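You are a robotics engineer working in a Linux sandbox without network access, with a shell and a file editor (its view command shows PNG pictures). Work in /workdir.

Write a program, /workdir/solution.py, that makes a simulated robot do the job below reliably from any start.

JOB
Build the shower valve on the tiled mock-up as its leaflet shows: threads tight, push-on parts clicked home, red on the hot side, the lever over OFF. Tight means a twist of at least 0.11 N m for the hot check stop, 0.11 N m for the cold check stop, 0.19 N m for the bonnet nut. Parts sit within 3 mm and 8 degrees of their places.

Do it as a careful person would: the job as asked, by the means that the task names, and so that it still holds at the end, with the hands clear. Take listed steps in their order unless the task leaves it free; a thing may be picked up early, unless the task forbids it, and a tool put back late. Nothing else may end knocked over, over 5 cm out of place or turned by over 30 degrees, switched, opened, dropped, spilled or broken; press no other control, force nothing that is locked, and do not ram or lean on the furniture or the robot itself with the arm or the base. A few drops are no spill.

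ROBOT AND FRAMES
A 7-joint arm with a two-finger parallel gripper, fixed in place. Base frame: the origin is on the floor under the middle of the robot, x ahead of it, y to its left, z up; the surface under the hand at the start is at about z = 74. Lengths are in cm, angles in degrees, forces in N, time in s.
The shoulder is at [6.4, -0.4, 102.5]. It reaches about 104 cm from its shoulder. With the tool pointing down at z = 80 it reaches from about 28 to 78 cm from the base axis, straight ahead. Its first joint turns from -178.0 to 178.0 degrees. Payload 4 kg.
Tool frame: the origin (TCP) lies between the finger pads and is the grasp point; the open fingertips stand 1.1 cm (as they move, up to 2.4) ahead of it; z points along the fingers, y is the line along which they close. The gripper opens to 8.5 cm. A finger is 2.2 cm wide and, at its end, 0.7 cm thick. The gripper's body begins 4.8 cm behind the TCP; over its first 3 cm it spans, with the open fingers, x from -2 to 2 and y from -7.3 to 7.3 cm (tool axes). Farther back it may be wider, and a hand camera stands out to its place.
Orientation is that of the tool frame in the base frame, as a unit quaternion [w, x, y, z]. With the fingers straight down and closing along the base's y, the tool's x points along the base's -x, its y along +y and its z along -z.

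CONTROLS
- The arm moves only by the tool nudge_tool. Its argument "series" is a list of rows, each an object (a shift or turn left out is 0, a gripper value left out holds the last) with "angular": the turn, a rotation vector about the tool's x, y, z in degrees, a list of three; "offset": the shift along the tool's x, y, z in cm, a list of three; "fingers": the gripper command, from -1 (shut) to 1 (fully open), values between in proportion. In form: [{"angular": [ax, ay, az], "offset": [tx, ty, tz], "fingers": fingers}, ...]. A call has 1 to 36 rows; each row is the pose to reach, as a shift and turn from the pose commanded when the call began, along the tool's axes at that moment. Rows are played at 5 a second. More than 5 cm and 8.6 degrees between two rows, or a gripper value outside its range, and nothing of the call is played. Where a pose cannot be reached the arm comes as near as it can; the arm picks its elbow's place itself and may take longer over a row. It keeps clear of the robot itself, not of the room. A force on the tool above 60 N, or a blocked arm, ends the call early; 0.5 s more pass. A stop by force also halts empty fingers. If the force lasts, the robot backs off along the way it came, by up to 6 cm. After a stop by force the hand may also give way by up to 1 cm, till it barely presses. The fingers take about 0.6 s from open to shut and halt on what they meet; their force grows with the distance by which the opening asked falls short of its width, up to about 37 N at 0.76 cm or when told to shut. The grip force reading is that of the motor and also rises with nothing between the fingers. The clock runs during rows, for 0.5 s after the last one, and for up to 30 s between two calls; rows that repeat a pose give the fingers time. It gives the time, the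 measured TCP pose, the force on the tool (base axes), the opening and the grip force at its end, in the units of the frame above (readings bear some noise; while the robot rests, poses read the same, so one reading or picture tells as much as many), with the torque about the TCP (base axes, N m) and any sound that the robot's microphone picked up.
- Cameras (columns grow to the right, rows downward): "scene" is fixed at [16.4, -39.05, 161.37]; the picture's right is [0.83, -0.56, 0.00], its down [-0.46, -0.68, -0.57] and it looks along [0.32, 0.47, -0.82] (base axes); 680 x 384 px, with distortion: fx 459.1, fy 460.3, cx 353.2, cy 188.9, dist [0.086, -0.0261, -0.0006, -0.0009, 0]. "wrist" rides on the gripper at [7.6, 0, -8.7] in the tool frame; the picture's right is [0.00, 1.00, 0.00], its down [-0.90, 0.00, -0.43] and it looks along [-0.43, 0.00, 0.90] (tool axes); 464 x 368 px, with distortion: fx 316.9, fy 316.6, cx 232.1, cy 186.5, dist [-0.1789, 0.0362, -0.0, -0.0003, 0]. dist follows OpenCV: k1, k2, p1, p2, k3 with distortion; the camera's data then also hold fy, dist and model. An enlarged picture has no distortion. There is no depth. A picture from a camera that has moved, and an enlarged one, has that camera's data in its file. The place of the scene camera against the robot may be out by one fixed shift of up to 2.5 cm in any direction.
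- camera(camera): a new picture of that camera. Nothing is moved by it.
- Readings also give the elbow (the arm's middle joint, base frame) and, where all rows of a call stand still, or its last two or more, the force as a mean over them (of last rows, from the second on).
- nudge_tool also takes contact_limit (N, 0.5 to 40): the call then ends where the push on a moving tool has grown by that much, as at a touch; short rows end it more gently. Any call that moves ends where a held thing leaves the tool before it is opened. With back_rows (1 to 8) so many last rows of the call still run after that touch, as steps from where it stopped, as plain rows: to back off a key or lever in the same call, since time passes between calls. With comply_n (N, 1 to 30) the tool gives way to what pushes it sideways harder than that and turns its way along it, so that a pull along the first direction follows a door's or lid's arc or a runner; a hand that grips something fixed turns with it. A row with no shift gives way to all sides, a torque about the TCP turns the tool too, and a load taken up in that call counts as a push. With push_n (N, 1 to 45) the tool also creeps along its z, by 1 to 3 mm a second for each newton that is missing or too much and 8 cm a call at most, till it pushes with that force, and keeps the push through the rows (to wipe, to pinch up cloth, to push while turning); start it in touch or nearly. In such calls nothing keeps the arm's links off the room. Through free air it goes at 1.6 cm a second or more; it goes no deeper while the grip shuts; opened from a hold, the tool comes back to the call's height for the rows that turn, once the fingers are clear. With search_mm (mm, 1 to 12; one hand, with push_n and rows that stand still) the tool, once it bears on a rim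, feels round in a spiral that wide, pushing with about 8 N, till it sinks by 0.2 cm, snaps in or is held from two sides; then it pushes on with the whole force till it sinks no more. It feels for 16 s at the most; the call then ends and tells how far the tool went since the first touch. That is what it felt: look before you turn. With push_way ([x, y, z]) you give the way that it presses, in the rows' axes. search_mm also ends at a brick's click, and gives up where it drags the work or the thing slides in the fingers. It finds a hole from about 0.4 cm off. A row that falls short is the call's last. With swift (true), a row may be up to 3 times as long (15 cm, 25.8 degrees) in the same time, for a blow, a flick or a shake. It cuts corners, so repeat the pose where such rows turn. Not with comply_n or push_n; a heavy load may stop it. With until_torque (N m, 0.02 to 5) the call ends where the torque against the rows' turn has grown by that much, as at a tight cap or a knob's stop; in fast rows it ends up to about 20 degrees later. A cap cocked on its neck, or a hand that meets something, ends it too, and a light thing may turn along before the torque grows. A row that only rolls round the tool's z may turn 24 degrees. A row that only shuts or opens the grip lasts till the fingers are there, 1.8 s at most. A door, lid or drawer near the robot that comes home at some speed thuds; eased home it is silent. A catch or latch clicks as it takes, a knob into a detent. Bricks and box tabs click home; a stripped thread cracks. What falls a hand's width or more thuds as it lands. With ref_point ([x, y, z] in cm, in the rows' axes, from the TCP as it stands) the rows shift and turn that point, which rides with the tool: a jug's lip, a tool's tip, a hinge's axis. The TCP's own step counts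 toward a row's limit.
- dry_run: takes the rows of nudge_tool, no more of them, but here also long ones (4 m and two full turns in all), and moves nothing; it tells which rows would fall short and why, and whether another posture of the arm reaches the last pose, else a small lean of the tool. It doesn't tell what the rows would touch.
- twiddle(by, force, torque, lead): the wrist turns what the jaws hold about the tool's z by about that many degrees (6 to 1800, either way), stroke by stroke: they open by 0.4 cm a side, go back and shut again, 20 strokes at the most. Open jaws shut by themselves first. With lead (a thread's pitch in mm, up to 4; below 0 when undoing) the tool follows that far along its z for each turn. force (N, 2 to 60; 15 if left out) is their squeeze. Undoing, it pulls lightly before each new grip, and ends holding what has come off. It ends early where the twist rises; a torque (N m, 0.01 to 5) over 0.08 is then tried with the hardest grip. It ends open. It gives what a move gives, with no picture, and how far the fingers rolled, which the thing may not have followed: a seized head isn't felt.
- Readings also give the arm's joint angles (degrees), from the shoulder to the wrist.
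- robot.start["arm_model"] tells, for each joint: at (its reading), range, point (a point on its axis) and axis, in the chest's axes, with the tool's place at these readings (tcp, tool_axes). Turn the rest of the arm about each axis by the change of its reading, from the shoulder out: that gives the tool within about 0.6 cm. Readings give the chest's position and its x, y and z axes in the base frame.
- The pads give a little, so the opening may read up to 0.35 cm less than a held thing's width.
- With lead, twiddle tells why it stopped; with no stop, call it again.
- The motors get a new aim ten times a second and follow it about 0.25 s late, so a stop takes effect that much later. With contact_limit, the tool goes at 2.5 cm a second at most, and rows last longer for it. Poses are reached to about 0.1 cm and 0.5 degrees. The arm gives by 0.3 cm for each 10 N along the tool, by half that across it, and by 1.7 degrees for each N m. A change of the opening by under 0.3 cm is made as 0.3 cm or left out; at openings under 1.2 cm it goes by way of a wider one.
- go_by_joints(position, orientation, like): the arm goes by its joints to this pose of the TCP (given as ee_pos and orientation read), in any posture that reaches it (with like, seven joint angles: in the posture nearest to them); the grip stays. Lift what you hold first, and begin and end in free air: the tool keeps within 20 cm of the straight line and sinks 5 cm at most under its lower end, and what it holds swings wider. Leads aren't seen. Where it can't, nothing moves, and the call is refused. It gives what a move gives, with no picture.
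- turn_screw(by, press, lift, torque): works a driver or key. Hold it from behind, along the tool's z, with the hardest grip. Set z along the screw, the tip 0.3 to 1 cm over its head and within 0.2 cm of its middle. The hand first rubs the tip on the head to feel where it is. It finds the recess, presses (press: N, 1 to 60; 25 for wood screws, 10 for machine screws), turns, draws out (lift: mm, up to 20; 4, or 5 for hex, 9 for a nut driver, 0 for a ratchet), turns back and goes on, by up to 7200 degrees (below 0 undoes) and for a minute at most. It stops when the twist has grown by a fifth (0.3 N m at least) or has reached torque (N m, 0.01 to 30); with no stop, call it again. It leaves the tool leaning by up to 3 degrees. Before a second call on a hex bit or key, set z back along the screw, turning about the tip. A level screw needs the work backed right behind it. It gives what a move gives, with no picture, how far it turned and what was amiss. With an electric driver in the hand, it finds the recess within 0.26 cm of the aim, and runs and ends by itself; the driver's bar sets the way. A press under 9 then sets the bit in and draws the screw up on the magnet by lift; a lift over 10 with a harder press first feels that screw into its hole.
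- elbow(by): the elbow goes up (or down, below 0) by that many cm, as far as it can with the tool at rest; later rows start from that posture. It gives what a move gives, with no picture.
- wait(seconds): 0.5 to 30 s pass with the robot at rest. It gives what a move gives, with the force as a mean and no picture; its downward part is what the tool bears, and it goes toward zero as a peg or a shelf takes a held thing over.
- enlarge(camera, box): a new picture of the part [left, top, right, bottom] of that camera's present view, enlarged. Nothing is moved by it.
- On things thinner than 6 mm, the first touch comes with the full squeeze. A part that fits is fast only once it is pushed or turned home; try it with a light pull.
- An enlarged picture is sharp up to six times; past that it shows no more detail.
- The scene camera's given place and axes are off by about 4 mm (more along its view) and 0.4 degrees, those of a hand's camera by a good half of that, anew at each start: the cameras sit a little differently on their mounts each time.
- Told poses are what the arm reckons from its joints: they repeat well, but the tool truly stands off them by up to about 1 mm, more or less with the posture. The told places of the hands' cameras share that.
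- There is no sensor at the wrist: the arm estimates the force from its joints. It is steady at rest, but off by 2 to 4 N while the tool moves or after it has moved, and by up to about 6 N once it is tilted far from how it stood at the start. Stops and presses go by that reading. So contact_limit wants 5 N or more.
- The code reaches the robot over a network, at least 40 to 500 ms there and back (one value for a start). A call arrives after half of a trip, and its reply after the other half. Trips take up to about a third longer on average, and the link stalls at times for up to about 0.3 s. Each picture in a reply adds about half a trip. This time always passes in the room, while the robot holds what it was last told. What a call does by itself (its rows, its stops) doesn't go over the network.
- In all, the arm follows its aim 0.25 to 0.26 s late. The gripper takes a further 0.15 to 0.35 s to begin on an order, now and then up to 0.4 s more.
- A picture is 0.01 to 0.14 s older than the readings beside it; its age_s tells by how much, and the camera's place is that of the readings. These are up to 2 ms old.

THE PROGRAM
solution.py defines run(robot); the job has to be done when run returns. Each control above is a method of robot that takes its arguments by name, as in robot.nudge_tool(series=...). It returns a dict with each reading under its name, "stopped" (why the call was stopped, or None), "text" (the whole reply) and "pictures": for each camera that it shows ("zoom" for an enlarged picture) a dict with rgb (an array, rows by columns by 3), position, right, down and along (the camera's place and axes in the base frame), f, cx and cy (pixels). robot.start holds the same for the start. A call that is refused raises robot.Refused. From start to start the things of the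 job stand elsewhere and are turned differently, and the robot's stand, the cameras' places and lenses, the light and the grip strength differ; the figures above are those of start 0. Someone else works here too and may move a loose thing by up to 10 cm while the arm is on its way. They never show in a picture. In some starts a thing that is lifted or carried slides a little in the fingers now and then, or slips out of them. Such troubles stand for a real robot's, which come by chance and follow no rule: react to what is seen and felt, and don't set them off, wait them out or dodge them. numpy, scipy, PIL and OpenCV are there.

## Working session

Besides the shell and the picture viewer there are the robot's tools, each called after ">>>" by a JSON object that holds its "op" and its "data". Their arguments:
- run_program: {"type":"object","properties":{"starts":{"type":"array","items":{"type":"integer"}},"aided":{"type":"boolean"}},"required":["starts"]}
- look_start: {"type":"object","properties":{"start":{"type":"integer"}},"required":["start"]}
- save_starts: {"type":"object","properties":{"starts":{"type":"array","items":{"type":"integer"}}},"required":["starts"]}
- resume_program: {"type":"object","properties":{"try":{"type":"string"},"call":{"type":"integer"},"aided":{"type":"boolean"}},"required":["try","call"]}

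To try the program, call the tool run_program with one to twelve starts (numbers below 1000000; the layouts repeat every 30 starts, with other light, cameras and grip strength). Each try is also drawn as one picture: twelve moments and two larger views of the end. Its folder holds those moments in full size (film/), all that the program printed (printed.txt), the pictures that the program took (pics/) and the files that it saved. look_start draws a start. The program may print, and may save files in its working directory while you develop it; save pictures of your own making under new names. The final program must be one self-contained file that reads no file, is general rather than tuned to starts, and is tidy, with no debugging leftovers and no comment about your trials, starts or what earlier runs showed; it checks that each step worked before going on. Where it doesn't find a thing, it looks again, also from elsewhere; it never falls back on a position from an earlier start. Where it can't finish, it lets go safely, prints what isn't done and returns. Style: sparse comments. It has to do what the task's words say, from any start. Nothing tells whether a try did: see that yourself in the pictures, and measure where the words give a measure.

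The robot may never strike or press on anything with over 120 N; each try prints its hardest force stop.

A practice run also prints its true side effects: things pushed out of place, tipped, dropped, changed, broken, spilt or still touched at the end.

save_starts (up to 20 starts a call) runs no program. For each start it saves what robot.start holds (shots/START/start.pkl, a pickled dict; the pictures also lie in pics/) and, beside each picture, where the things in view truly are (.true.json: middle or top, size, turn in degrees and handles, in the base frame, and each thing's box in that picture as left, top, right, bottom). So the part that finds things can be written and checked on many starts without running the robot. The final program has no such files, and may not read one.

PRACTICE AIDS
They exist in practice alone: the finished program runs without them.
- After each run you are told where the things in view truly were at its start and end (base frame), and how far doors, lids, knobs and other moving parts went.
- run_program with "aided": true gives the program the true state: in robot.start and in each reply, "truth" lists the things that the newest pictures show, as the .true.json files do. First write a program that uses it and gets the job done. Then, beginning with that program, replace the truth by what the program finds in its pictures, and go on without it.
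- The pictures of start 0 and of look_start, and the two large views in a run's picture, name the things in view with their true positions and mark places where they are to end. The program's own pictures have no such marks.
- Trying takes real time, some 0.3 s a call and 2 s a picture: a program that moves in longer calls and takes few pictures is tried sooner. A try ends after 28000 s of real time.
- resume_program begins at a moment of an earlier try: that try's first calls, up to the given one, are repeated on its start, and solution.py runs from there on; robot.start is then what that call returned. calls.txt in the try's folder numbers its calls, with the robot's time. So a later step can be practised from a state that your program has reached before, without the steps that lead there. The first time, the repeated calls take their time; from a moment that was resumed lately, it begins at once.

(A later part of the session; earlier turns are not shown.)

View /workdir/pics/m.png

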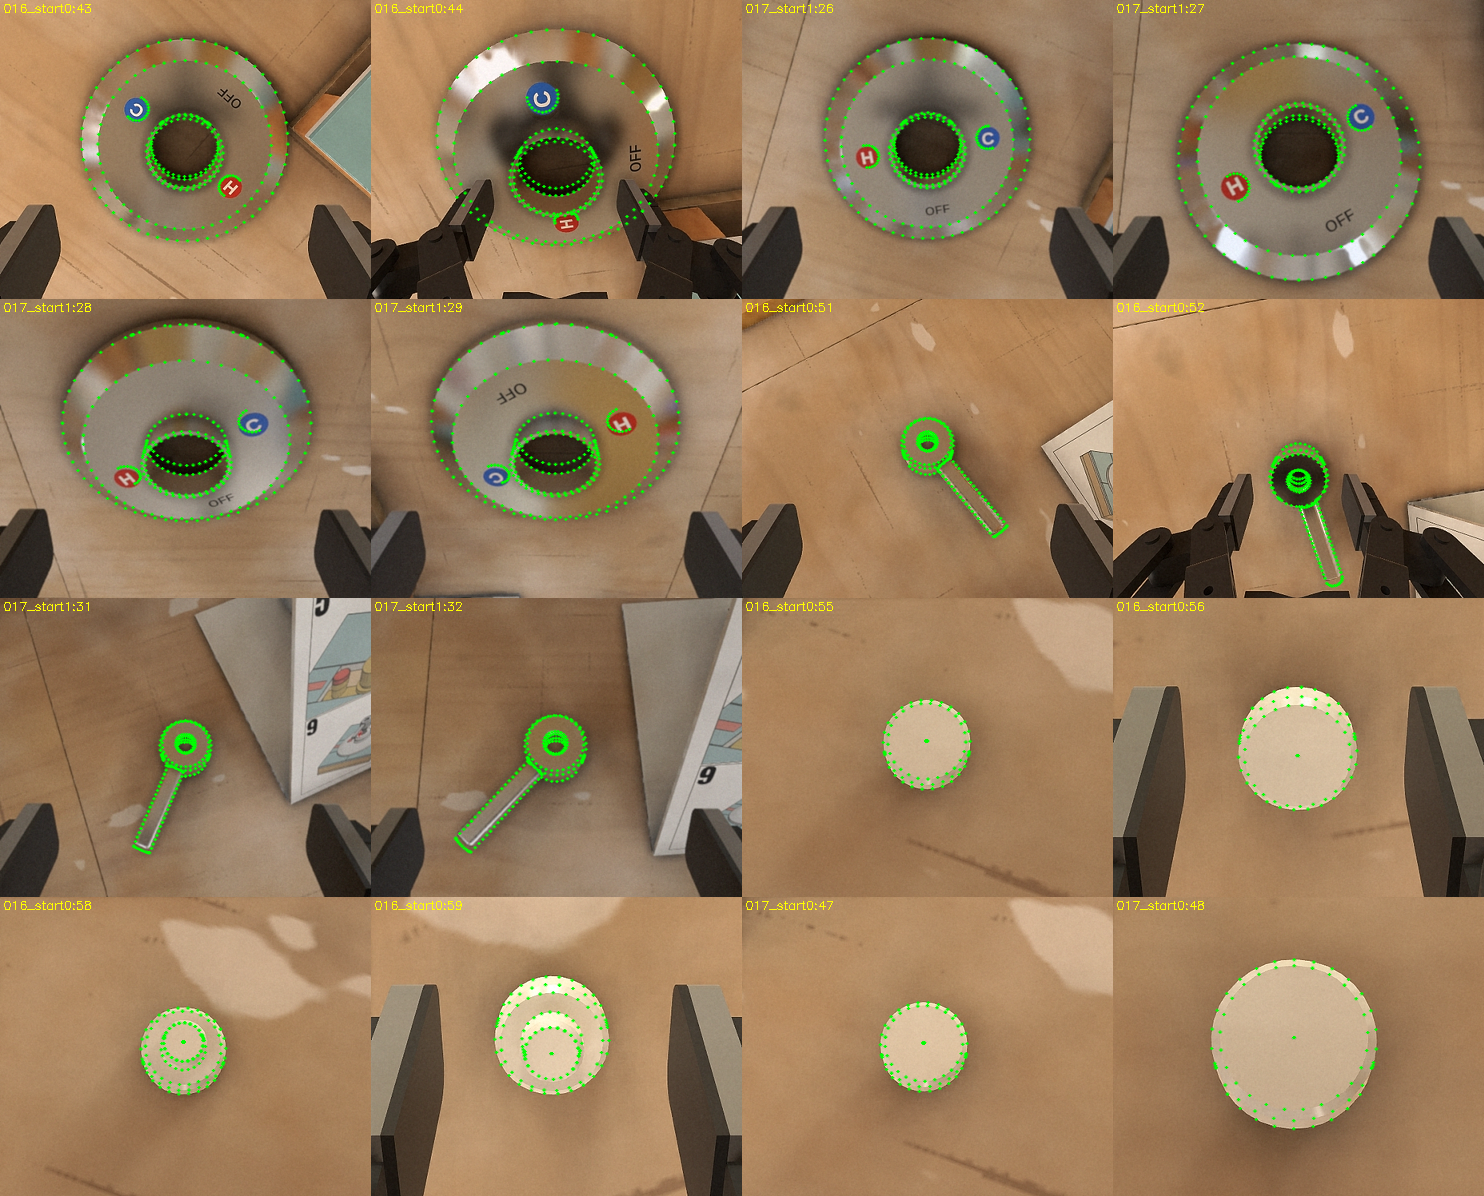

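```bash
cd /workdir && ls && wc -l src/*.py dev/*.py && cat build.sh && cat src/a_geom.py src/b_parts.py
```

```text
build.sh
dev
mont.py
pics
runs
shots
solution.py
src
start0
   119 src/a_geom.py
   215 src/b_parts.py
   160 src/c_view.py
   163 src/cc_find.py
   223 src/d_arm.py
   190 src/e_site.py
   352 src/f_job.py
    29 dev/c1.py
    47 dev/c2.py
    14 dev/c3.py
    24 dev/data.py
    52 dev/dbg.py
    17 dev/e1.py
    27 dev/e2.py
    22 dev/e3.py
    26 dev/e4.py
    19 dev/e5.py
    32 dev/e6.py
    30 dev/e7.py
     9 dev/f2.py
    70 dev/fitdims.py
   118 dev/lib0.py
     1 dev/old.py
    28 dev/p1.py
     7 dev/p2.py
    23 dev/sv.py
    31 dev/t1.py
    61 dev/t2.py
    16 dev/t3.py
    34 dev/t4.py
    28 dev/tr.py
    11 dev/v1.py
     8 dev/v10.py
    15 dev/v11.py
     9 dev/v12.py
     9 dev/v2.py
    26 dev/v3.py
    18 dev/v4.py
    11 dev/v5.py
    41 dev/v6.py
    34 dev/v7.py
     9 dev/v8.py
    22 dev/v9.py
  2400 total
#!/bin/bash
cd /workdir; cat src/*.py dev/dbg.py "$@" > solution.py
"""Builds the shower valve on the tiled mock-up. Lengths in cm, angles in degrees."""
import itertools
import math
from dataclasses import dataclass, replace

import cv2
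import numpy as np
from scipy import ndimage
from scipy.optimize import least_squares
from scipy.spatial.transform import Rotation
from scipy.stats import qmc

UP = np.array([0.0, 0.0, 1.0])
BENCH = 74.0
TILE = BENCH + 5.8
TILE_HALF, SLOT_U, SLOT_V, STUD_V, LABEL_V = 11.0, 3.2, 7.2, 5.5, 9.3
AREA_HOT = 43.0
LEAFLET_HALF, LEAFLET_RUN, LEAFLET_RISE = 21.0, 18.6, 26.5
LENS = np.array([7.56, 0.0, -8.75])
LENS_AXES = np.array([[0, 1, 0], [-0.9026, 0, -0.4305], [-0.4305, 0, 0.9026]]).T
LENS_TILT = 25.5


class Trouble(Exception):
    """A step did not work; it may be tried again."""


class Dropped(Trouble):
    """The held part left the fingers."""


class GiveUp(Exception):
    """The job cannot go on."""


# ---------------------------------------------------------------- geometry

def unit(v):
    v = np.asarray(v, float)
    return v / np.maximum(np.linalg.norm(v, axis=-1, keepdims=True), 1e-9)


def wrap(angle):
    return (angle + 180.0) % 360.0 - 180.0


def heading(angle):
    return np.array([math.cos(math.radians(angle)), math.sin(math.radians(angle)), 0.0])


def bearing(v):
    return math.degrees(math.atan2(v[1], v[0]))


def turn(axis, angle):
    return cv2.Rodrigues(np.asarray(axis, float) * math.radians(angle))[0]


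def rotvec(R):
    return Rotation.from_matrix(R).as_rotvec(degrees=True)


def at_height(p, z):
    return np.array([p[0], p[1], z], float)


def hand_axes(yaw, tilt=0.0, bank=0.0):
    """Fingers down; the camera stands toward yaw, the fingers lean that way by tilt and the jaws slope by bank."""
    return np.column_stack([heading(yaw), heading(yaw - 90), -UP]) @ turn([1, 0, 0], bank) @ turn([0, 1, 0], tilt)


def hand_angles(R):
    yaw = bearing(R[:, 1]) + 90
    return yaw, math.degrees(math.atan2(R[:, 2] @ heading(yaw), R[:, 0] @ heading(yaw))), -math.degrees(math.asin(R[2, 1]))


def fingertip(width):
    """How far the fingertips stand ahead of the TCP at this opening."""
    return 1.1 + 0.925 * (math.sqrt(5.715 ** 2 - (width / 2 - 0.49) ** 2) - 4.304)


def angle_about(axis, a, b):
    return math.degrees(math.atan2(np.cross(a, b) @ axis, a @ b))


class Reach:
    """The arm's postures with the elbow straight up."""

    def __init__(self, start):
        model = start["arm_model"]
        points = np.array(model["point"]) @ np.array(start["chest axes"]) + start["chest position"]
        self.shoulder = at_height(points[0], points[1][2])
        self.upper, self.fore = np.linalg.norm(points[3] - points[1]), np.linalg.norm(points[5] - points[3])
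        self.hand = np.linalg.norm(np.subtract(model["tcp"], model["point"][5]))
        self.longest = self.upper + self.fore - 0.8

    def azimuth(self, p):
        return bearing(p - self.shoulder)

    def radius(self, p):
        return math.hypot(*(p - self.shoulder)[:2])

    def joints(self, p, R):
        wrist = p - R[:, 2] * self.hand - self.shoulder
        span = min(max(np.linalg.norm(wrist), 15), self.upper + self.fore - 0.01)
        elbow = math.acos((span ** 2 - self.upper ** 2 - self.fore ** 2) / (2 * self.upper * self.fore))
        lift = math.atan2(math.hypot(*wrist[:2]), wrist[2]) - math.asin(self.fore * math.sin(elbow) / span)
        out, side = heading(bearing(wrist)), heading(bearing(wrist) + 90)
        forearm = math.sin(lift + elbow) * out + math.cos(lift + elbow) * UP
        hinge = unit(np.cross(forearm, R[:, 2]))
        return np.array([bearing(wrist), math.degrees(lift), 0, math.degrees(elbow),
                         angle_about(-forearm, side, hinge), angle_about(hinge, forearm, R[:, 2]),
                         angle_about(-R[:, 2], hinge, -R[:, 1])])

    def room(self, p, R):
        """About how many degrees are left in the most strained joint; below 0 the pose is out of reach."""
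        q = self.joints(p, R)
        spare = self.longest - np.linalg.norm(p - R[:, 2] * self.hand - self.shoulder)
        return min(4 * spare, 2 * q[1] - 10, 138 - q[3], 100 - abs(q[4]), 112 - q[5], q[5] - 12, 168 - abs(q[6]))


# ---------------------------------------------------------------- the parts

class Lathe:
    """A turned body. Its profile runs round its section, outside up, in rows of radius, height and the paint from there on."""

    def __init__(self, profile, p=(0, 0, 0), R=np.eye(3)):
        self.p, self.R = np.array(p, float), R
        self.corners = np.array([row[:2] for row in profile], float)
        self.paints = [row[2] if len(row) > 2 else None for row in profile]
        self.runs = np.roll(self.corners, -1, axis=0) - self.corners
        self.normals = unit(self.runs[:, ::-1] * [1, -1])
        section = np.zeros((500, 1000), np.uint8)
        outlines = [np.int32((self.corners * (side, 1) * 50 + (500, 10)).round()) for side in (1, -1)]
        for outline in outlines:
            cv2.fillPoly(section, [outline], 1)
        self.section = cv2.erode(section, np.ones((5, 5)))[:, 500:] > 0

    def round(self, rh, angles):
        r, h = np.moveaxis(np.asarray(rh), -1, 0)
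        return np.stack(np.broadcast_arrays(r * np.cos(angles), r * np.sin(angles), h), -1) @ self.R.T

    def edges(self, eye):
        """Points and tangents of the rims that face the eye and of the outline seen from it."""
        rows, local = [], (eye - self.p) @ self.R
        for i, corner in enumerate(self.corners):
            if corner[0] > 0:
                angles = np.linspace(0, 2 * np.pi, int(16 + 10 * corner[0] ** 0.7), endpoint=False)
                points = self.round(corner, angles) + self.p
                facing = [(self.round(n, angles) * unit(eye - points)).sum(1) for n in self.normals[[i - 1, i]]]
                rows.append(np.hstack([points, self.round((1, 0), angles + np.pi / 2)])[np.max(facing, axis=0) > 0.04])
        for corner, run, normal in zip(self.corners, self.runs, self.normals):
            lean = (normal @ corner - normal[1] * local[2]) / max(normal[0] * math.hypot(*local[:2]), 1e-6)
            if run[1] > 0.4 and abs(lean) < 0.95:
                for angle in math.atan2(local[1], local[0]) + math.acos(lean) * np.array([1, -1]):
                    shares = np.linspace(0, 1, int(4 + 2.5 * run[1]))[1:-1, None]
                    points = self.round(corner + shares * run, angle) + self.p
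                    rows.append(np.hstack([points, np.broadcast_to(self.round(unit(run), angle), points.shape)]))
        return np.vstack(rows)

    def patches(self, eye):
        """Points on the painted faces that the eye looks at, each with its paint's number."""
        rows = [np.zeros((0, 4))]
        for corner, run, normal, paint in zip(self.corners, self.runs, self.normals, self.paints):
            length = np.linalg.norm(run)
            if paint and length > 0.25:
                angles = np.linspace(0, 2 * np.pi, 14, endpoint=False)
                for share in np.linspace(0, 1, int(3 + length))[1:-1]:
                    points = self.round(corner + share * run, angles) + self.p
                    facing = (self.round(normal, angles) * unit(eye - points)).sum(1) > 0.4
                    rows.append(np.column_stack([points, np.full(14, list(PAINTS).index(paint))])[facing])
        return np.vstack(rows)

    def blocks(self, p, R):
        axis = R @ self.R[:, 2]
        flat = math.hypot(*axis[:2])
        for corner, run in zip(self.corners, self.runs):
            if run[1] > 0.35:
                radius, middle = corner[0] + max(run[0], 0), p + R @ self.p + axis * (corner[1] + run[1] / 2)
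                top = middle[2] + abs(axis[2]) * (run[1] / 2 + 0.1) + flat * radius
                rounding = abs(axis[2]) * radius
                yield block(middle, bearing(axis), flat * (run[1] / 2 + 0.2), radius - rounding, rounding, top)

    def holds(self, points):
        local = (points - self.p) @ self.R
        rows, columns = local[..., 2] * 50 + 10.5, np.hypot(local[..., 0], local[..., 1]) * 50 + 0.5
        return self.section[np.clip(rows, 0, 499).astype(int), np.minimum(columns, 499).astype(int)]


@dataclass(eq=False)
class Kind:
    """A part as built in: z is its axis, x its handle or the way to OFF, and the origin lies under its foot."""
    name: str
    bodies: list
    grips: list            # from which height to which the jaws may take it, and its width there
    floor: float           # the fingertips stay this far over its foot when it is set in
    entry: float           # its foot over the tile when it is set in
    home: float            # its foot over the tile at the end
    press: tuple           # the opening and the height with which the fingertips bear on it
    torque: float = 0.0    # for threads, in N m
    clicks: bool = False
    side: float = 0.0      # from the valve's middle toward HOT
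    rests: tuple = ((0, 0), (90, 0), (180, 0))

    def __post_init__(self):
        angles = np.linspace(0, 2 * np.pi, 12, endpoint=False)
        self.hull = np.vstack([b.round(c, angles) + b.p for b in self.bodies for c in b.corners if c[0] > 0])
        self.radius, self.height = self.bodies[0].corners.max(0)
        self.keyed, self.width = len(self.bodies) > 1, self.grips[0][2]
        self.span = 2 * np.linalg.norm(self.hull - UP * self.height / 2, axis=1).max()

    def resting(self, rest, middle, yaw, level):
        """The part lying in one of its ways (tipped by, spun by) on a level top."""
        R = turn(UP, yaw) @ turn([0, 1, 0], rest[0]) @ turn(UP, rest[1])
        return Part(self, at_height(middle - R[:, 2] * self.height / 2, level - (self.hull @ R[2]).min()), R)


@dataclass(eq=False)
class Part:
    kind: Kind
    p: np.ndarray
    R: np.ndarray
    score: float = 0.0

    @property
    def axis(self):
        return self.R[:, 2]

    @property
    def middle(self):
        return self.p + self.axis * self.kind.height / 2

    @property
    def hull(self):
        return self.kind.hull @ self.R.T + self.p

    def shifted(self, move, spin):
        R = turn(spin, 1) @ self.R
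        return Part(self.kind, self.middle + move - R[:, 2] * self.kind.height / 2, R)

    def squared_to(self, R):
        """A round part spun about its axis so that its y lies along the jaws and its x points away from the hand."""
        if self.kind.keyed:
            return self
        x = R[:, 2] if abs(R[:, 1] @ self.axis) > 0.9 else unit(np.cross(R[:, 1], self.axis))
        x = x if x @ R[:, 2] > -1e-6 else -x
        return Part(self.kind, self.p, np.column_stack([x, np.cross(self.axis, x), self.axis]), self.score)

    def out_of(self, p, R):
        """From the axes of a frame to those that the frame is given in."""
        return Part(self.kind, p + R @ self.p, R @ self.R, self.score)

    def into(self, p, R):
        return self.out_of(-p @ R, R.T)

    @property
    def blocks(self):
        return np.array([row for body in self.kind.bodies for row in body.blocks(self.p, self.R)])

    def seen_from(self, eye):
        """Edge points, their tangents, painted points and their paints, less those that the part hides itself."""
        bodies, local = self.kind.bodies, (eye - self.p) @ self.R

        def clear(rows):
            rays = rows[:, None, :3] + np.geomspace(0.06, 8, 40)[:, None] * unit(local - rows[:, :3])[:, None]
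            return rows[~np.any([body.holds(rays).any(1) for body in bodies], axis=0)]

        edges = clear(np.vstack([body.edges(local) for body in bodies]))
        patches = clear(np.vstack([body.patches(local) for body in bodies]))
        return (edges[:, :3] @ self.R.T + self.p, edges[:, 3:] @ self.R.T,
                patches[:, :3] @ self.R.T + self.p, patches[:, 3].astype(int))


def check_stop(name, paint, side):
    body = Lathe([(0, 0.9), (0.62, 0.9), (0.62, 0, "brass"), (1.05, 0, "brass"), (1.05, 1.07, paint), (1.06, 1.89, paint),
                  (0.98, 2.01, paint), (0, 2.01)])
    return Kind(name, [body], grips=[(0.6, 1.9, 2.1)], floor=0.5, entry=-0.1, home=-0.6, press=(0, 2.0),
                torque=0.18, side=side)


def dot(paint, y):
    return Lathe([(0.95, 0, paint), (0, 0)], (0, y, 1.5))


# Against the tile, in logarithms: red over green, green over blue, green; then how far each may be off.
PAINTS = {"red": (1.32, 0.19, -0.95, 0.4, 0.3, 0.8), "blue": (-0.26, -0.53, -0.45, 0.3, 0.35, 0.8),
          "orange": (0.88, 0.8, -0.55, 0.2, 0.4, 0.8), "brass": (0.54, 0.92, -0.5, 0.18, 0.4, 0.8),
          "white": (0.22, 0.06, 0.28, 0.13, 0.13, 0.36), "black": (0.25, 0.05, -1.15, 0.22, 0.22, 0.6),
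          "chrome": (0.25, 0.15, -0.2, 0.4, 0.4, 1.2)}
HOT_STOP = check_stop("hot check stop", "red", STUD_V)
COLD_STOP = check_stop("cold check stop", "blue", -STUD_V)
CARTRIDGE = Kind(
    "mixer cartridge",
    [Lathe([(0, 0, "white"), (1.57, 0, "white"), (1.75, 0.2, "white"), (1.75, 0.73, "black"), (1.75, 0.88, "white"),
            (1.75, 1.93, "black"), (1.75, 2.08, "white"), (1.75, 4.44, "white"), (0.47, 4.5, "brass"),
            (0.45, 8.46, "brass"), (0, 8.46)])],
    grips=[(2.6, 4.4, 3.5), (5.0, 7.2, 0.9)], floor=1.6, entry=0.1, home=-1.8, press=(1.7, 4.5), clicks=True,
    rests=((90, 0), (0, 0)))
NUT = Kind(
    "bonnet nut",
    [Lathe([(2.17, 0), (2.34, 0, "brass"), (2.34, 2.68, "brass"), (1.18, 2.68), (1.18, 2.38, "brass"), (2.17, 2.38)])],
    grips=[(0.6, 2.6, 4.65)], floor=0.6, entry=0.85, home=0.4, press=(2.8, 2.7), torque=0.3)
RING = Kind(
    "scald limit ring",
    [Lathe([(0.54, 0.15), (0.69, 0, "orange"), (1.05, 0, "orange"), (1.05, 1.6, "orange"), (0.69, 1.6), (0.54, 1.45)])],
    grips=[(0.2, 1.5, 2.1)], floor=0.6, entry=2.7, home=2.7, press=(1.3, 1.6), rests=((0, 0), (90, 0)))
SLEEVE = Kind(
    "chrome sleeve",
    [Lathe([(2.42, 0), (2.62, 0, "chrome"), (2.62, 4.7), (2.44, 5.0, "chrome"), (1.19, 5.0), (1.19, 4.7), (2.42, 4.7)])],
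    grips=[(2.2, 4.8, 5.2)], floor=2.0, entry=-0.2, home=-0.2, press=(3.0, 5.0))
PLATE = Kind(
    "trim plate",
    [Lathe([(2.7, 0), (8.5, 0), (8.5, 0.3), (7.0, 1.5), (2.95, 1.5), (2.95, 3.3), (2.7, 3.3)]),
     dot("red", -5.0), dot("blue", 5.0)],
    grips=[(2.1, 3.25, 5.85)], floor=2.2, entry=0.0, home=0.0, press=(7.0, 2.0), rests=((0, 0), (180, 0)))
SPLINE = Kind(
    "handle spline",
    [Lathe([(0, 1.6), (0.52, 1.6), (0.52, 0.13), (0.65, 0, "black"), (0.9, 0, "black"), (0.9, 2.05, "black"),
            (0.75, 2.2, "black"), (0, 2.2)])],
    grips=[(0.3, 2.05, 1.8)], floor=0.1, entry=5.2, home=5.1, press=(0, 2.2), clicks=True,
    rests=((90, 0), (0, 0), (180, 0)))
LEVER = Kind(
    "lever",
    [Lathe([(0.95, 2.2), (0.95, 0, "chrome"), (2.0, 0, "chrome"), (2.0, 3.4), (1.8, 3.6, "chrome"), (0.75, 3.6),
            (0.6, 3.45), (0.6, 2.2)]),
     Lathe([(0, 0), (0.65, 0, "chrome"), (0.65, 6.5), (0, 6.5)], (2.0, 0, 2.8), turn([0, 1, 0], 90))],
    grips=[(0.8, 3.2, 4.0)], floor=0.8, entry=5.2, home=5.1, press=(1.6, 3.6), clicks=True,
    rests=((0, 0), (180, 0), (90, 80), (90, -80)))
CAP = Kind(
    "index cap",
    [Lathe([(0, 0, "white"), (0.45, 0), (0.55, 0.1, "white"), (0.55, 0.7, "white"), (0.98, 0.7), (1.1, 0.82, "white"),
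            (1.1, 1.38), (0.98, 1.5, "white"), (0, 1.5)])],
    grips=[(0.7, 1.4, 2.2)], floor=0.6, entry=8.1, home=8.0, press=(0, 1.5), clicks=True)
STEPS = [HOT_STOP, COLD_STOP, CARTRIDGE, NUT, RING, SLEEVE, PLATE, SPLINE, LEVER, CAP]
```

```bash
cd /workdir && cat src/c_view.py src/cc_find.py
```

```text
# ---------------------------------------------------------------- pictures

class View:
    """A picture and the place it was taken from. Camera axes are the columns right, down, along."""

    def __init__(self, picture):
        self.rgb = picture["rgb"].astype(np.float32)
        self.told = np.array(picture["position"]), np.column_stack([picture[k] for k in ("right", "down", "along")])
        self.origin, self.axes = self.told
        self.f = np.array([picture["f"], picture.get("fy", picture["f"])])
        self.middle = np.array([picture["cx"], picture["cy"]]) - 0.5
        self.dist = np.array(picture.get("dist", np.zeros(5)), float)
        self.size = np.array(self.rgb.shape[1::-1])
        self.log = np.log(self.rgb + 12)
        self.fields = {}

    def mount(self, shift, error):
        """Corrects the told place by a shift in base axes and an error (move, turn) in the camera's axes."""
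        origin, axes = self.told
        self.origin = origin - shift + axes @ error[:3]
        self.axes = axes @ turn(error[3:], 1)
        R = axes @ LENS_AXES.T
        self.tool = origin - shift - R @ LENS, R
        return self

    def project(self, points):
        local = (points - self.origin) @ self.axes
        xy = local[..., :2] / np.maximum(local[..., 2:], 0.1)
        if self.dist.any():
            k1, k2, p1, p2, _ = self.dist
            x, y = xy[..., 0], xy[..., 1]
            r2 = np.minimum(x * x + y * y, 1.5)
            skew = np.stack([2 * p1 * x * y + p2 * (r2 + 2 * x * x), p1 * (r2 + 2 * y * y) + 2 * p2 * x * y], -1)
            xy = xy * (1 + k1 * r2 + k2 * r2 * r2)[..., None] + np.clip(skew, -0.01, 0.01)
        return xy * self.f + self.middle

    def on_plane(self, uv, z):
        xy = (np.asarray(uv, float) - self.middle) / self.f
        xy = cv2.undistortPoints(xy.reshape(-1, 1, 2), np.eye(3), self.dist).reshape(xy.shape)
        rays = xy @ self.axes[:, :2].T + self.axes[:, 2]
        return self.origin + rays * (z - self.origin[2]) / rays[..., 2:]

    def inside(self, uv, border=2):
        return ((uv > border) & (uv < self.size - 1 - border)).all(-1)

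    def pixel(self, p):
        """The size of a pixel at that point."""
        return (p - self.origin) @ self.axes[:, 2] / self.f[0]

    def normals(self, points, tangents):
        uv = self.project(points)
        along = unit(self.project(points + 0.02 * tangents) - uv)
        return uv, along[..., ::-1] * [1, -1]

    def shows(self, points):
        """Which points are in the picture and neither behind the fingers nor behind the mock-up."""
        x, y, z = np.moveaxis((points - self.tool[0]) @ self.tool[1] - LENS, -1, 0)
        seen = self.inside(self.project(points))
        for face in (1.3, 0, -1.3):
            share = (LENS[0] - face) / np.maximum(-x, 1e-6)
            out, back = abs(y * share) - self.opening / 2, fingertip(self.opening) - LENS[2] - z * share
            seen &= ~((share < 1) & (back > -0.2) & (out > -0.1) & (out < 1.1 + 0.5 * back))
        share = (TILE - points[..., 2:]) / (self.origin[2] - points[..., 2:])
        return seen & ((share[..., 0] < 0.05) | (plan_gaps(points + share * (self.origin - points), self.mockup)[..., 0] > 0))

    def field(self, sigma):
        sigma = round(max(sigma, 0.8), 1)
        if sigma not in self.fields:
            self.fields[sigma] = edge_field(self.rgb, sigma)
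        return self.fields[sigma]


def sample(image, uv):
    uv = np.asarray(uv, np.float32)
    flat = uv.reshape(-1, 2)
    flat = np.resize(flat, (len(flat) // 256 + 1, 256, 2))
    values = cv2.remap(image, flat, None, cv2.INTER_LINEAR, borderMode=cv2.BORDER_REPLICATE)
    return values.reshape(-1, *image.shape[2:])[:uv.size // 2].reshape(uv.shape[:-1] + image.shape[2:])


def blur(image, sigma):
    return cv2.GaussianBlur(image, (0, 0), sigma)


def peak(values, steps):
    """The place and height of each row's highest value, between the steps."""
    i = np.clip(values.argmax(1), 1, len(steps) - 2)
    a, b, c = (values[np.arange(len(values)), i + k] for k in (-1, 0, 1))
    shift = np.clip((a - c) / np.minimum(2 * (a - 2 * b + c), -1e-9), -1, 1)
    return steps[i] + shift * (steps[1] - steps[0]), np.where(b >= np.maximum(a, c), b, 0)


def spot_mockup(view):
    """The rough place and turn of the tiled top, and how well it matches."""
    cell, corner = 0.5, np.array([-20.0, -100.0])
    grid = np.stack(np.meshgrid(np.arange(260), np.arange(400), indexing="ij"), -1) * cell + corner
    uv = view.project(np.dstack([grid, np.full(grid.shape[:2], TILE)]))
    red, green, blue = np.moveaxis(sample(view.log, uv) * view.inside(uv)[..., None], -1, 0)
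    teal = np.clip((green - red) / 0.07, 0, 1) * np.clip((green - blue) / 0.04 + 3, 0, 1)
    x, y = np.mgrid[-36:37, -36:37] * cell
    best = (-1.0,)
    for yaw in range(0, 180, 3):
        c, s, _ = heading(yaw)
        u, v = abs(x * c + y * s), abs(y * c - x * s)
        slot, far = (u < SLOT_U) & (v < SLOT_V), np.maximum(u, v)
        tile, rim = (far < TILE_HALF) & ~slot, (far > TILE_HALF) & (far < TILE_HALF + 2)
        kernel = tile / tile.sum() - 0.4 * slot / slot.sum() - 0.4 * rim / rim.sum()
        score = cv2.filter2D(teal, -1, kernel.astype(np.float32))
        best = max(best, (float(score.max()), int(score.argmax()), yaw))
    score, index, yaw = best
    middle = at_height(grid.reshape(-1, 2)[index], TILE)
    labels = middle + np.outer([LABEL_V, -LABEL_V], heading(yaw + 90))
    hot, cold = sample(blur(view.log[..., 0] - view.log[..., 2], 0.5 / view.pixel(middle)), view.project(labels))
    return score * (abs(hot - cold) > 0.25), middle, yaw if hot > cold else yaw - 180


def find_label(view, middle, yaw, side):
    """Where the HOT (side 1) or the COLD (side -1) label lies in the picture; None if it is not seen whole."""
    u, v = heading(yaw), heading(yaw + 90)
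    place = at_height(middle, TILE + 0.03) + side * LABEL_V * v
    steps = np.arange(-70, 71) * 0.05
    grid = place + steps[:, None, None] * u + steps[:, None] * v
    ink = sample(view.rgb[..., 1 - side] - view.rgb[..., 1], view.project(grid))
    inside, around = (cv2.boxFilter(ink, -1, size) for size in ((61, 29), (65, 45)))
    i, j = np.add(np.unravel_index((inside - around)[35:-35, 25:-25].argmax(), (71, 91)), (35, 25))
    place = grid[i, j]
    if not view.shows(place + np.array([a * u + b * v for a in (-1.2, 1.2) for b in (-2, 2)])).all():
        return None
    ink, steps = blur(view.rgb[..., 1 - side] - view.rgb[..., 1], 0.8), np.linspace(-0.4, 0.4, 41)
    for across, along, half, length in [(u, v, 0.7, 1.2), (v, u, 1.5, 0.45)] * 2:
        line = place + np.linspace(-length, length, 15)[:, None] * along
        sides = np.array([sample(ink, view.project(line + s * (half + steps[:, None, None]) * across)).mean(1) for s in (1, -1)])
        offsets, falls = peak(-np.gradient(ndimage.gaussian_filter1d(sides, 25 * view.pixel(place)), axis=1), steps)
        if falls.min() <= 0 or abs(offsets.mean()) > 0.12 or np.ptp(sides, axis=1).min() < 25:
            return None
        place = place + across * (offsets[0] - offsets[1]) / 2
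    return view.project(place)


def fit_mockup(views, middle, yaw):
    """Fits the mock-up's place and the hand camera's mounting error to the labels as seen from several sides."""
    shift = np.median([v.mount(np.zeros(3), np.zeros(6)).tool[0] - v.reading for v in views], axis=0)

    def misfit(x, found):
        rows = [(view.mount(shift, x[3:]).on_plane(uv, TILE + 0.03) - side * LABEL_V * heading(x[2] + 90))[:2] - x[:2]
                for view, side, uv in found]
        return np.concatenate(rows + [x[3:] * 0.1])

    x = np.r_[middle[:2], yaw, np.zeros(6)]
    for scale in (0.3, 0.1):
        found = [(view, side, find_label(view.mount(shift, x[3:]), x, x[2], side)) for view in views for side in (1, -1)]
        found = [row for row in found if row[2] is not None]
        fit = least_squares(misfit, x, args=(found,), loss="cauchy", f_scale=scale)
        x = fit.x
    print("DBG fit", x.round(2), len(found), np.sqrt(np.mean(fit.fun[:-6] ** 2)).round(3))
    if (abs(fit.fun[:-6]) < 0.1).sum() < 14:
        raise Trouble("the labels do not fit their pictures")
    return at_height(x, TILE), x[2], shift, x[3:]


# ---------------------------------------------------------------- finding parts

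def edge_field(image, sigma):
    """Each pixel's edge as its doubled angle, of length 1 where it stands clear of the grain; also the grain."""
    smooth = blur(image, sigma)
    gx, gy = (cv2.Sobel(smooth, -1, *order) / 8 for order in ((1, 0), (0, 1)))
    xx, yy, xy = (np.einsum("ijk,ijk->ij", a, b) for a, b in ((gx, gx), (gy, gy), (gx, gy)))
    grain = 2.2 * math.sqrt(np.median(xx + yy)) + 0.3 / sigma
    return np.dstack([xx - yy, 2 * xy]) / (xx + yy + grain ** 2)[..., None], smooth, grain


def doubled(normals):
    x, y = normals[..., 0], normals[..., 1]
    return np.stack([x * x - y * y, 2 * x * y], -1)


def likeness(log, tile, paints):
    red, green, blue = np.moveaxis(log - tile, -1, 0)
    table = np.array(list(PAINTS.values()), np.float32)[paints]
    off = (np.stack([red - green, green - blue, green], -1) - table[..., :3]) / table[..., 3:]
    return 1 / (1 + (off * off).sum(-1) ** 2)


def visible(view, part, floor=0.0):
    """What the view shows of the part above the floor, and which share of its edges that is."""
    edges, tangents, patches, paints = part.seen_from(view.origin)
    e, c = (view.shows(points) & (points[:, 2] > floor) for points in (edges, patches))
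    return edges[e], tangents[e], patches[c], paints[c], e.sum() / max((edges[:, 2] > floor).sum(), 1)


def agreement(view, edges, tangents, patches, paints, sigma):
    """How well edges and paint agree with the picture; the points may be stacks of several poses."""
    uv, normals = view.normals(edges, tangents)
    lines = (sample(view.field(sigma)[0], uv) * doubled(normals)).sum(-1).mean(-1)
    if len(paints) < 4:
        return lines
    paint = likeness(sample(view.log, view.project(patches)), view.tile, paints).mean(-1)
    return lines * np.minimum(0.2 + 1.2 * paint, 1)


def pull_to_edges(view, part, frame, ranges, floor):
    """Moves the part along and about the frame's axes that have a range, till its edges lie on those seen."""
    free, total = np.flatnonzero(ranges), np.zeros(6)
    pixel = view.pixel(part.middle)
    for reach in np.geomspace(0.4, max(0.08, 1.5 * pixel), 5):
        edges, tangents, *_ = visible(view, part, floor)
        if len(edges) < 12:
            break
        _, smooth, grain = view.field(min(reach / 8, 0.04) / pixel)
        uv, normals = view.normals(edges, tangents)
        steps = np.linspace(-reach, reach, 33)
        across = np.gradient(sample(smooth, uv[:, None] + steps[:, None] / pixel * normals[:, None]), steps / pixel, axis=1)
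        slope = np.linalg.norm(across, axis=-1)
        crest = (slope >= np.roll(slope, 1, 1)) & (slope >= np.roll(slope, -1, 1)) & (abs(steps) < reach)
        merit = crest * slope / (slope + 2 * grain) * np.exp(-(steps / reach) ** 2 * 1.5)
        offsets, height = peak(slope * (abs(np.arange(33) - merit.argmax(1)[:, None]) <= 1), steps)
        trust = height ** 2 / (height ** 2 + 4 * grain ** 2)
        moves = [np.broadcast_to(axis, edges.shape) for axis in frame.T]
        moves += [np.cross(np.radians(axis), edges - part.middle) for axis in frame.T]
        effect = np.column_stack([((view.project(edges + 0.01 * moves[k]) - uv) * normals).sum(1) for k in free]) * pixel * 100
        prior, step = (0.1 / np.asarray(ranges, float)[free]) ** 2, np.zeros(6)
        for _ in range(5):
            weights = trust / (1 + ((effect @ step[free] - offsets) / (reach / 3)) ** 2)
            step[free] = np.linalg.solve(effect.T * weights @ effect + np.diag(prior),
                                         effect.T @ (weights * offsets) - prior * total[free])
        total += step
        part = part.shifted(frame @ step[:3], frame @ step[3:])
    *seen, share = visible(view, part, floor)
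    part.score = float(agreement(view, *seen, 0.025 / pixel)) * min(share / 0.75, 1) if len(seen[0]) >= 12 else 0.0
    return part


def match(view, part, ranges, frame=np.eye(3), floor=0.0, starts=2):
    """The best fit of the part within these ranges of shift and turn."""
    edges, tangents, patches, paints, _ = visible(view, part, floor)
    if len(edges) < 12:
        return Part(part.kind, part.p, part.R)
    spread = np.asarray(ranges) / np.repeat([0.12, min(20 / part.kind.span, 5)], 3)
    count = int(np.clip(np.prod(np.maximum(spread, 1)), 20, 2500))
    tries = (qmc.Halton(6, seed=0).random(count) * 2 - 1) * ranges
    moves, spins = tries[:, :3] @ frame.T, tries[:, 3:] @ frame.T
    turns = Rotation.from_rotvec(spins, degrees=True).as_matrix().transpose(0, 2, 1)
    edges, patches = ((points - part.middle) @ turns + (part.middle + moves)[:, None] for points in (edges, patches))
    merits = agreement(view, edges, tangents @ turns, patches, paints, 0.09 / view.pixel(part.middle))
    seeds = [part]
    for _ in range(starts):
        best = merits.argmax()
        seeds.append(part.shifted(moves[best], spins[best]))
        merits[np.linalg.norm(edges - edges[best], axis=-1).mean(1) < 0.4] = -1
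    return max((pull_to_edges(view, seed, frame, ranges, floor) for seed in seeds), key=lambda fit: fit.score)


def match_resting(view, part, reach, starts=2):
    turns = part.kind.keyed or abs(part.axis[2]) < 0.9
    return match(view, part, (reach, reach, 0, 0, 0, turns * min(20 * reach, 25)), starts=starts)


def sightings(view, kind, rest, level, allowed, count=2):
    """The likeliest places in the whole picture for a part that rests in this way, each fitted."""
    cell = 0.2
    edges, tangents, patches, paints = kind.resting(rest, np.zeros(3), 0, level).seen_from(1000 * UP)
    z = np.median(edges[:, 2])
    corners = view.on_plane(np.array([[0, 0], [1, 0], [0, 1], [1, 1]]) * view.size, z)[:, :2]
    middle = view.on_plane(view.middle, z)[:2]
    low, high = np.maximum(corners.min(0), middle - 36), np.minimum(corners.max(0), middle + 36)
    x, y = np.meshgrid(np.arange(low[0], high[0], cell), np.arange(low[1], high[1], cell))
    grid = np.dstack([x, y, np.full(x.shape, z)])
    shown = view.shows(grid)
    plan = sample(blur(view.rgb, 0.3 * cell / view.pixel(at_height(middle, z))), view.project(grid))
    lines = blur(edge_field(plan, 0.7)[0], 0.8) * shown[..., None]
    layers = [*np.moveaxis(lines, -1, 0)] + [likeness(np.log(plan + 12), view.tile, k) * shown for k in np.unique(paints)]
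    border = int(kind.span / cell) + 1
    layers = [np.pad(layer, border).astype(np.float32) for layer in layers]

    def gather(points, indices, weights):
        total = np.zeros(x.shape, np.float32)
        for (column, row), k, weight in zip((points[:, :2] / cell).round().astype(int) + border, indices, weights):
            total += np.float32(weight) * layers[k][row:row + x.shape[0], column:column + x.shape[1]]
        return total / max(len(points), 1)

    yaws = np.arange(0, 360, 12 if kind.span > 8 else 20) if kind.keyed or rest[0] % 180 else [0]
    scores = []
    for yaw in yaws:
        R, some = turn(UP, yaw), np.linspace(0, len(edges) - 1, min(len(edges), 90)).astype(int)
        weights = -doubled(tangents[some] @ R.T)
        score = sum(gather(edges[some] @ R.T, [k] * len(some), weights[:, k]) for k in (0, 1))
        paint = gather(patches @ R.T, 2 + np.searchsorted(np.unique(paints), paints), np.ones(len(paints)))
        scores.append((score + 0.15) * (0.1 + paint if len(paints) else 1))
    best, turned = np.max(scores, axis=0) * allowed(grid), np.argmax(scores, axis=0)
    found = []
    for _ in range(count):
        index = np.unravel_index(best.argmax(), best.shape)
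        if best[index] > 0.1:
            found.append(match_resting(view, kind.resting(rest, grid[index], yaws[turned[index]], level), 0.5, 1))
            found[-1].dense = best[index]  # DBG
        best[np.linalg.norm(grid - grid[index], axis=-1) < 2] = 0
    return found


def find_leaflet(views, middle, yaw):
    """The middle of the leaflet's lower edge and the way it leans back; None if it is not seen."""
    slope = unit([LEAFLET_RUN, 0, LEAFLET_RISE])
    foot = [((0.2, v, 0.3), (-0.6, v, 0)) for v in np.linspace(-20, 20, 30)]
    sides = [(s * slope + (0, side * (LEAFLET_HALF - 0.4), 0), s * slope + (0, side * (LEAFLET_HALF + 0.6), 0))
             for s in np.linspace(1, 10, 10) for side in (1, -1)]
    pairs = np.array(foot + sides)
    u, v = np.meshgrid(np.arange(TILE_HALF, 28, 0.3), np.arange(-10, 14, 0.5))
    places = at_height(middle, BENCH) + np.outer(u, heading(yaw)) + np.outer(v, heading(yaw + 90))
    best = (0.0, None)
    for turned in yaw + np.arange(-8, 8.1, 1.5):
        points = places[:, None, None] + pairs @ turn(UP, turned).T
        steps = []
        for view in views:
            uv = view.project(points)
            blue = sample(view.log[..., 2], uv)
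            steps.append(np.clip(blue[..., 0] - blue[..., 1], 0, 0.3) * view.inside(uv).all(-1))
        scores = np.max(steps, axis=0).mean(1)
        if scores.max() > max(best[0], 0.15):
            best = scores.max(), (places[scores.argmax()], turned)
    print("DBG leaflet", round(float(best[0]), 2), best[1] and (best[1][0] + heading(best[1][1]) * 9.65).round(1), best[1] and round(best[1][1] - 90, 1))
    return best[1]
```

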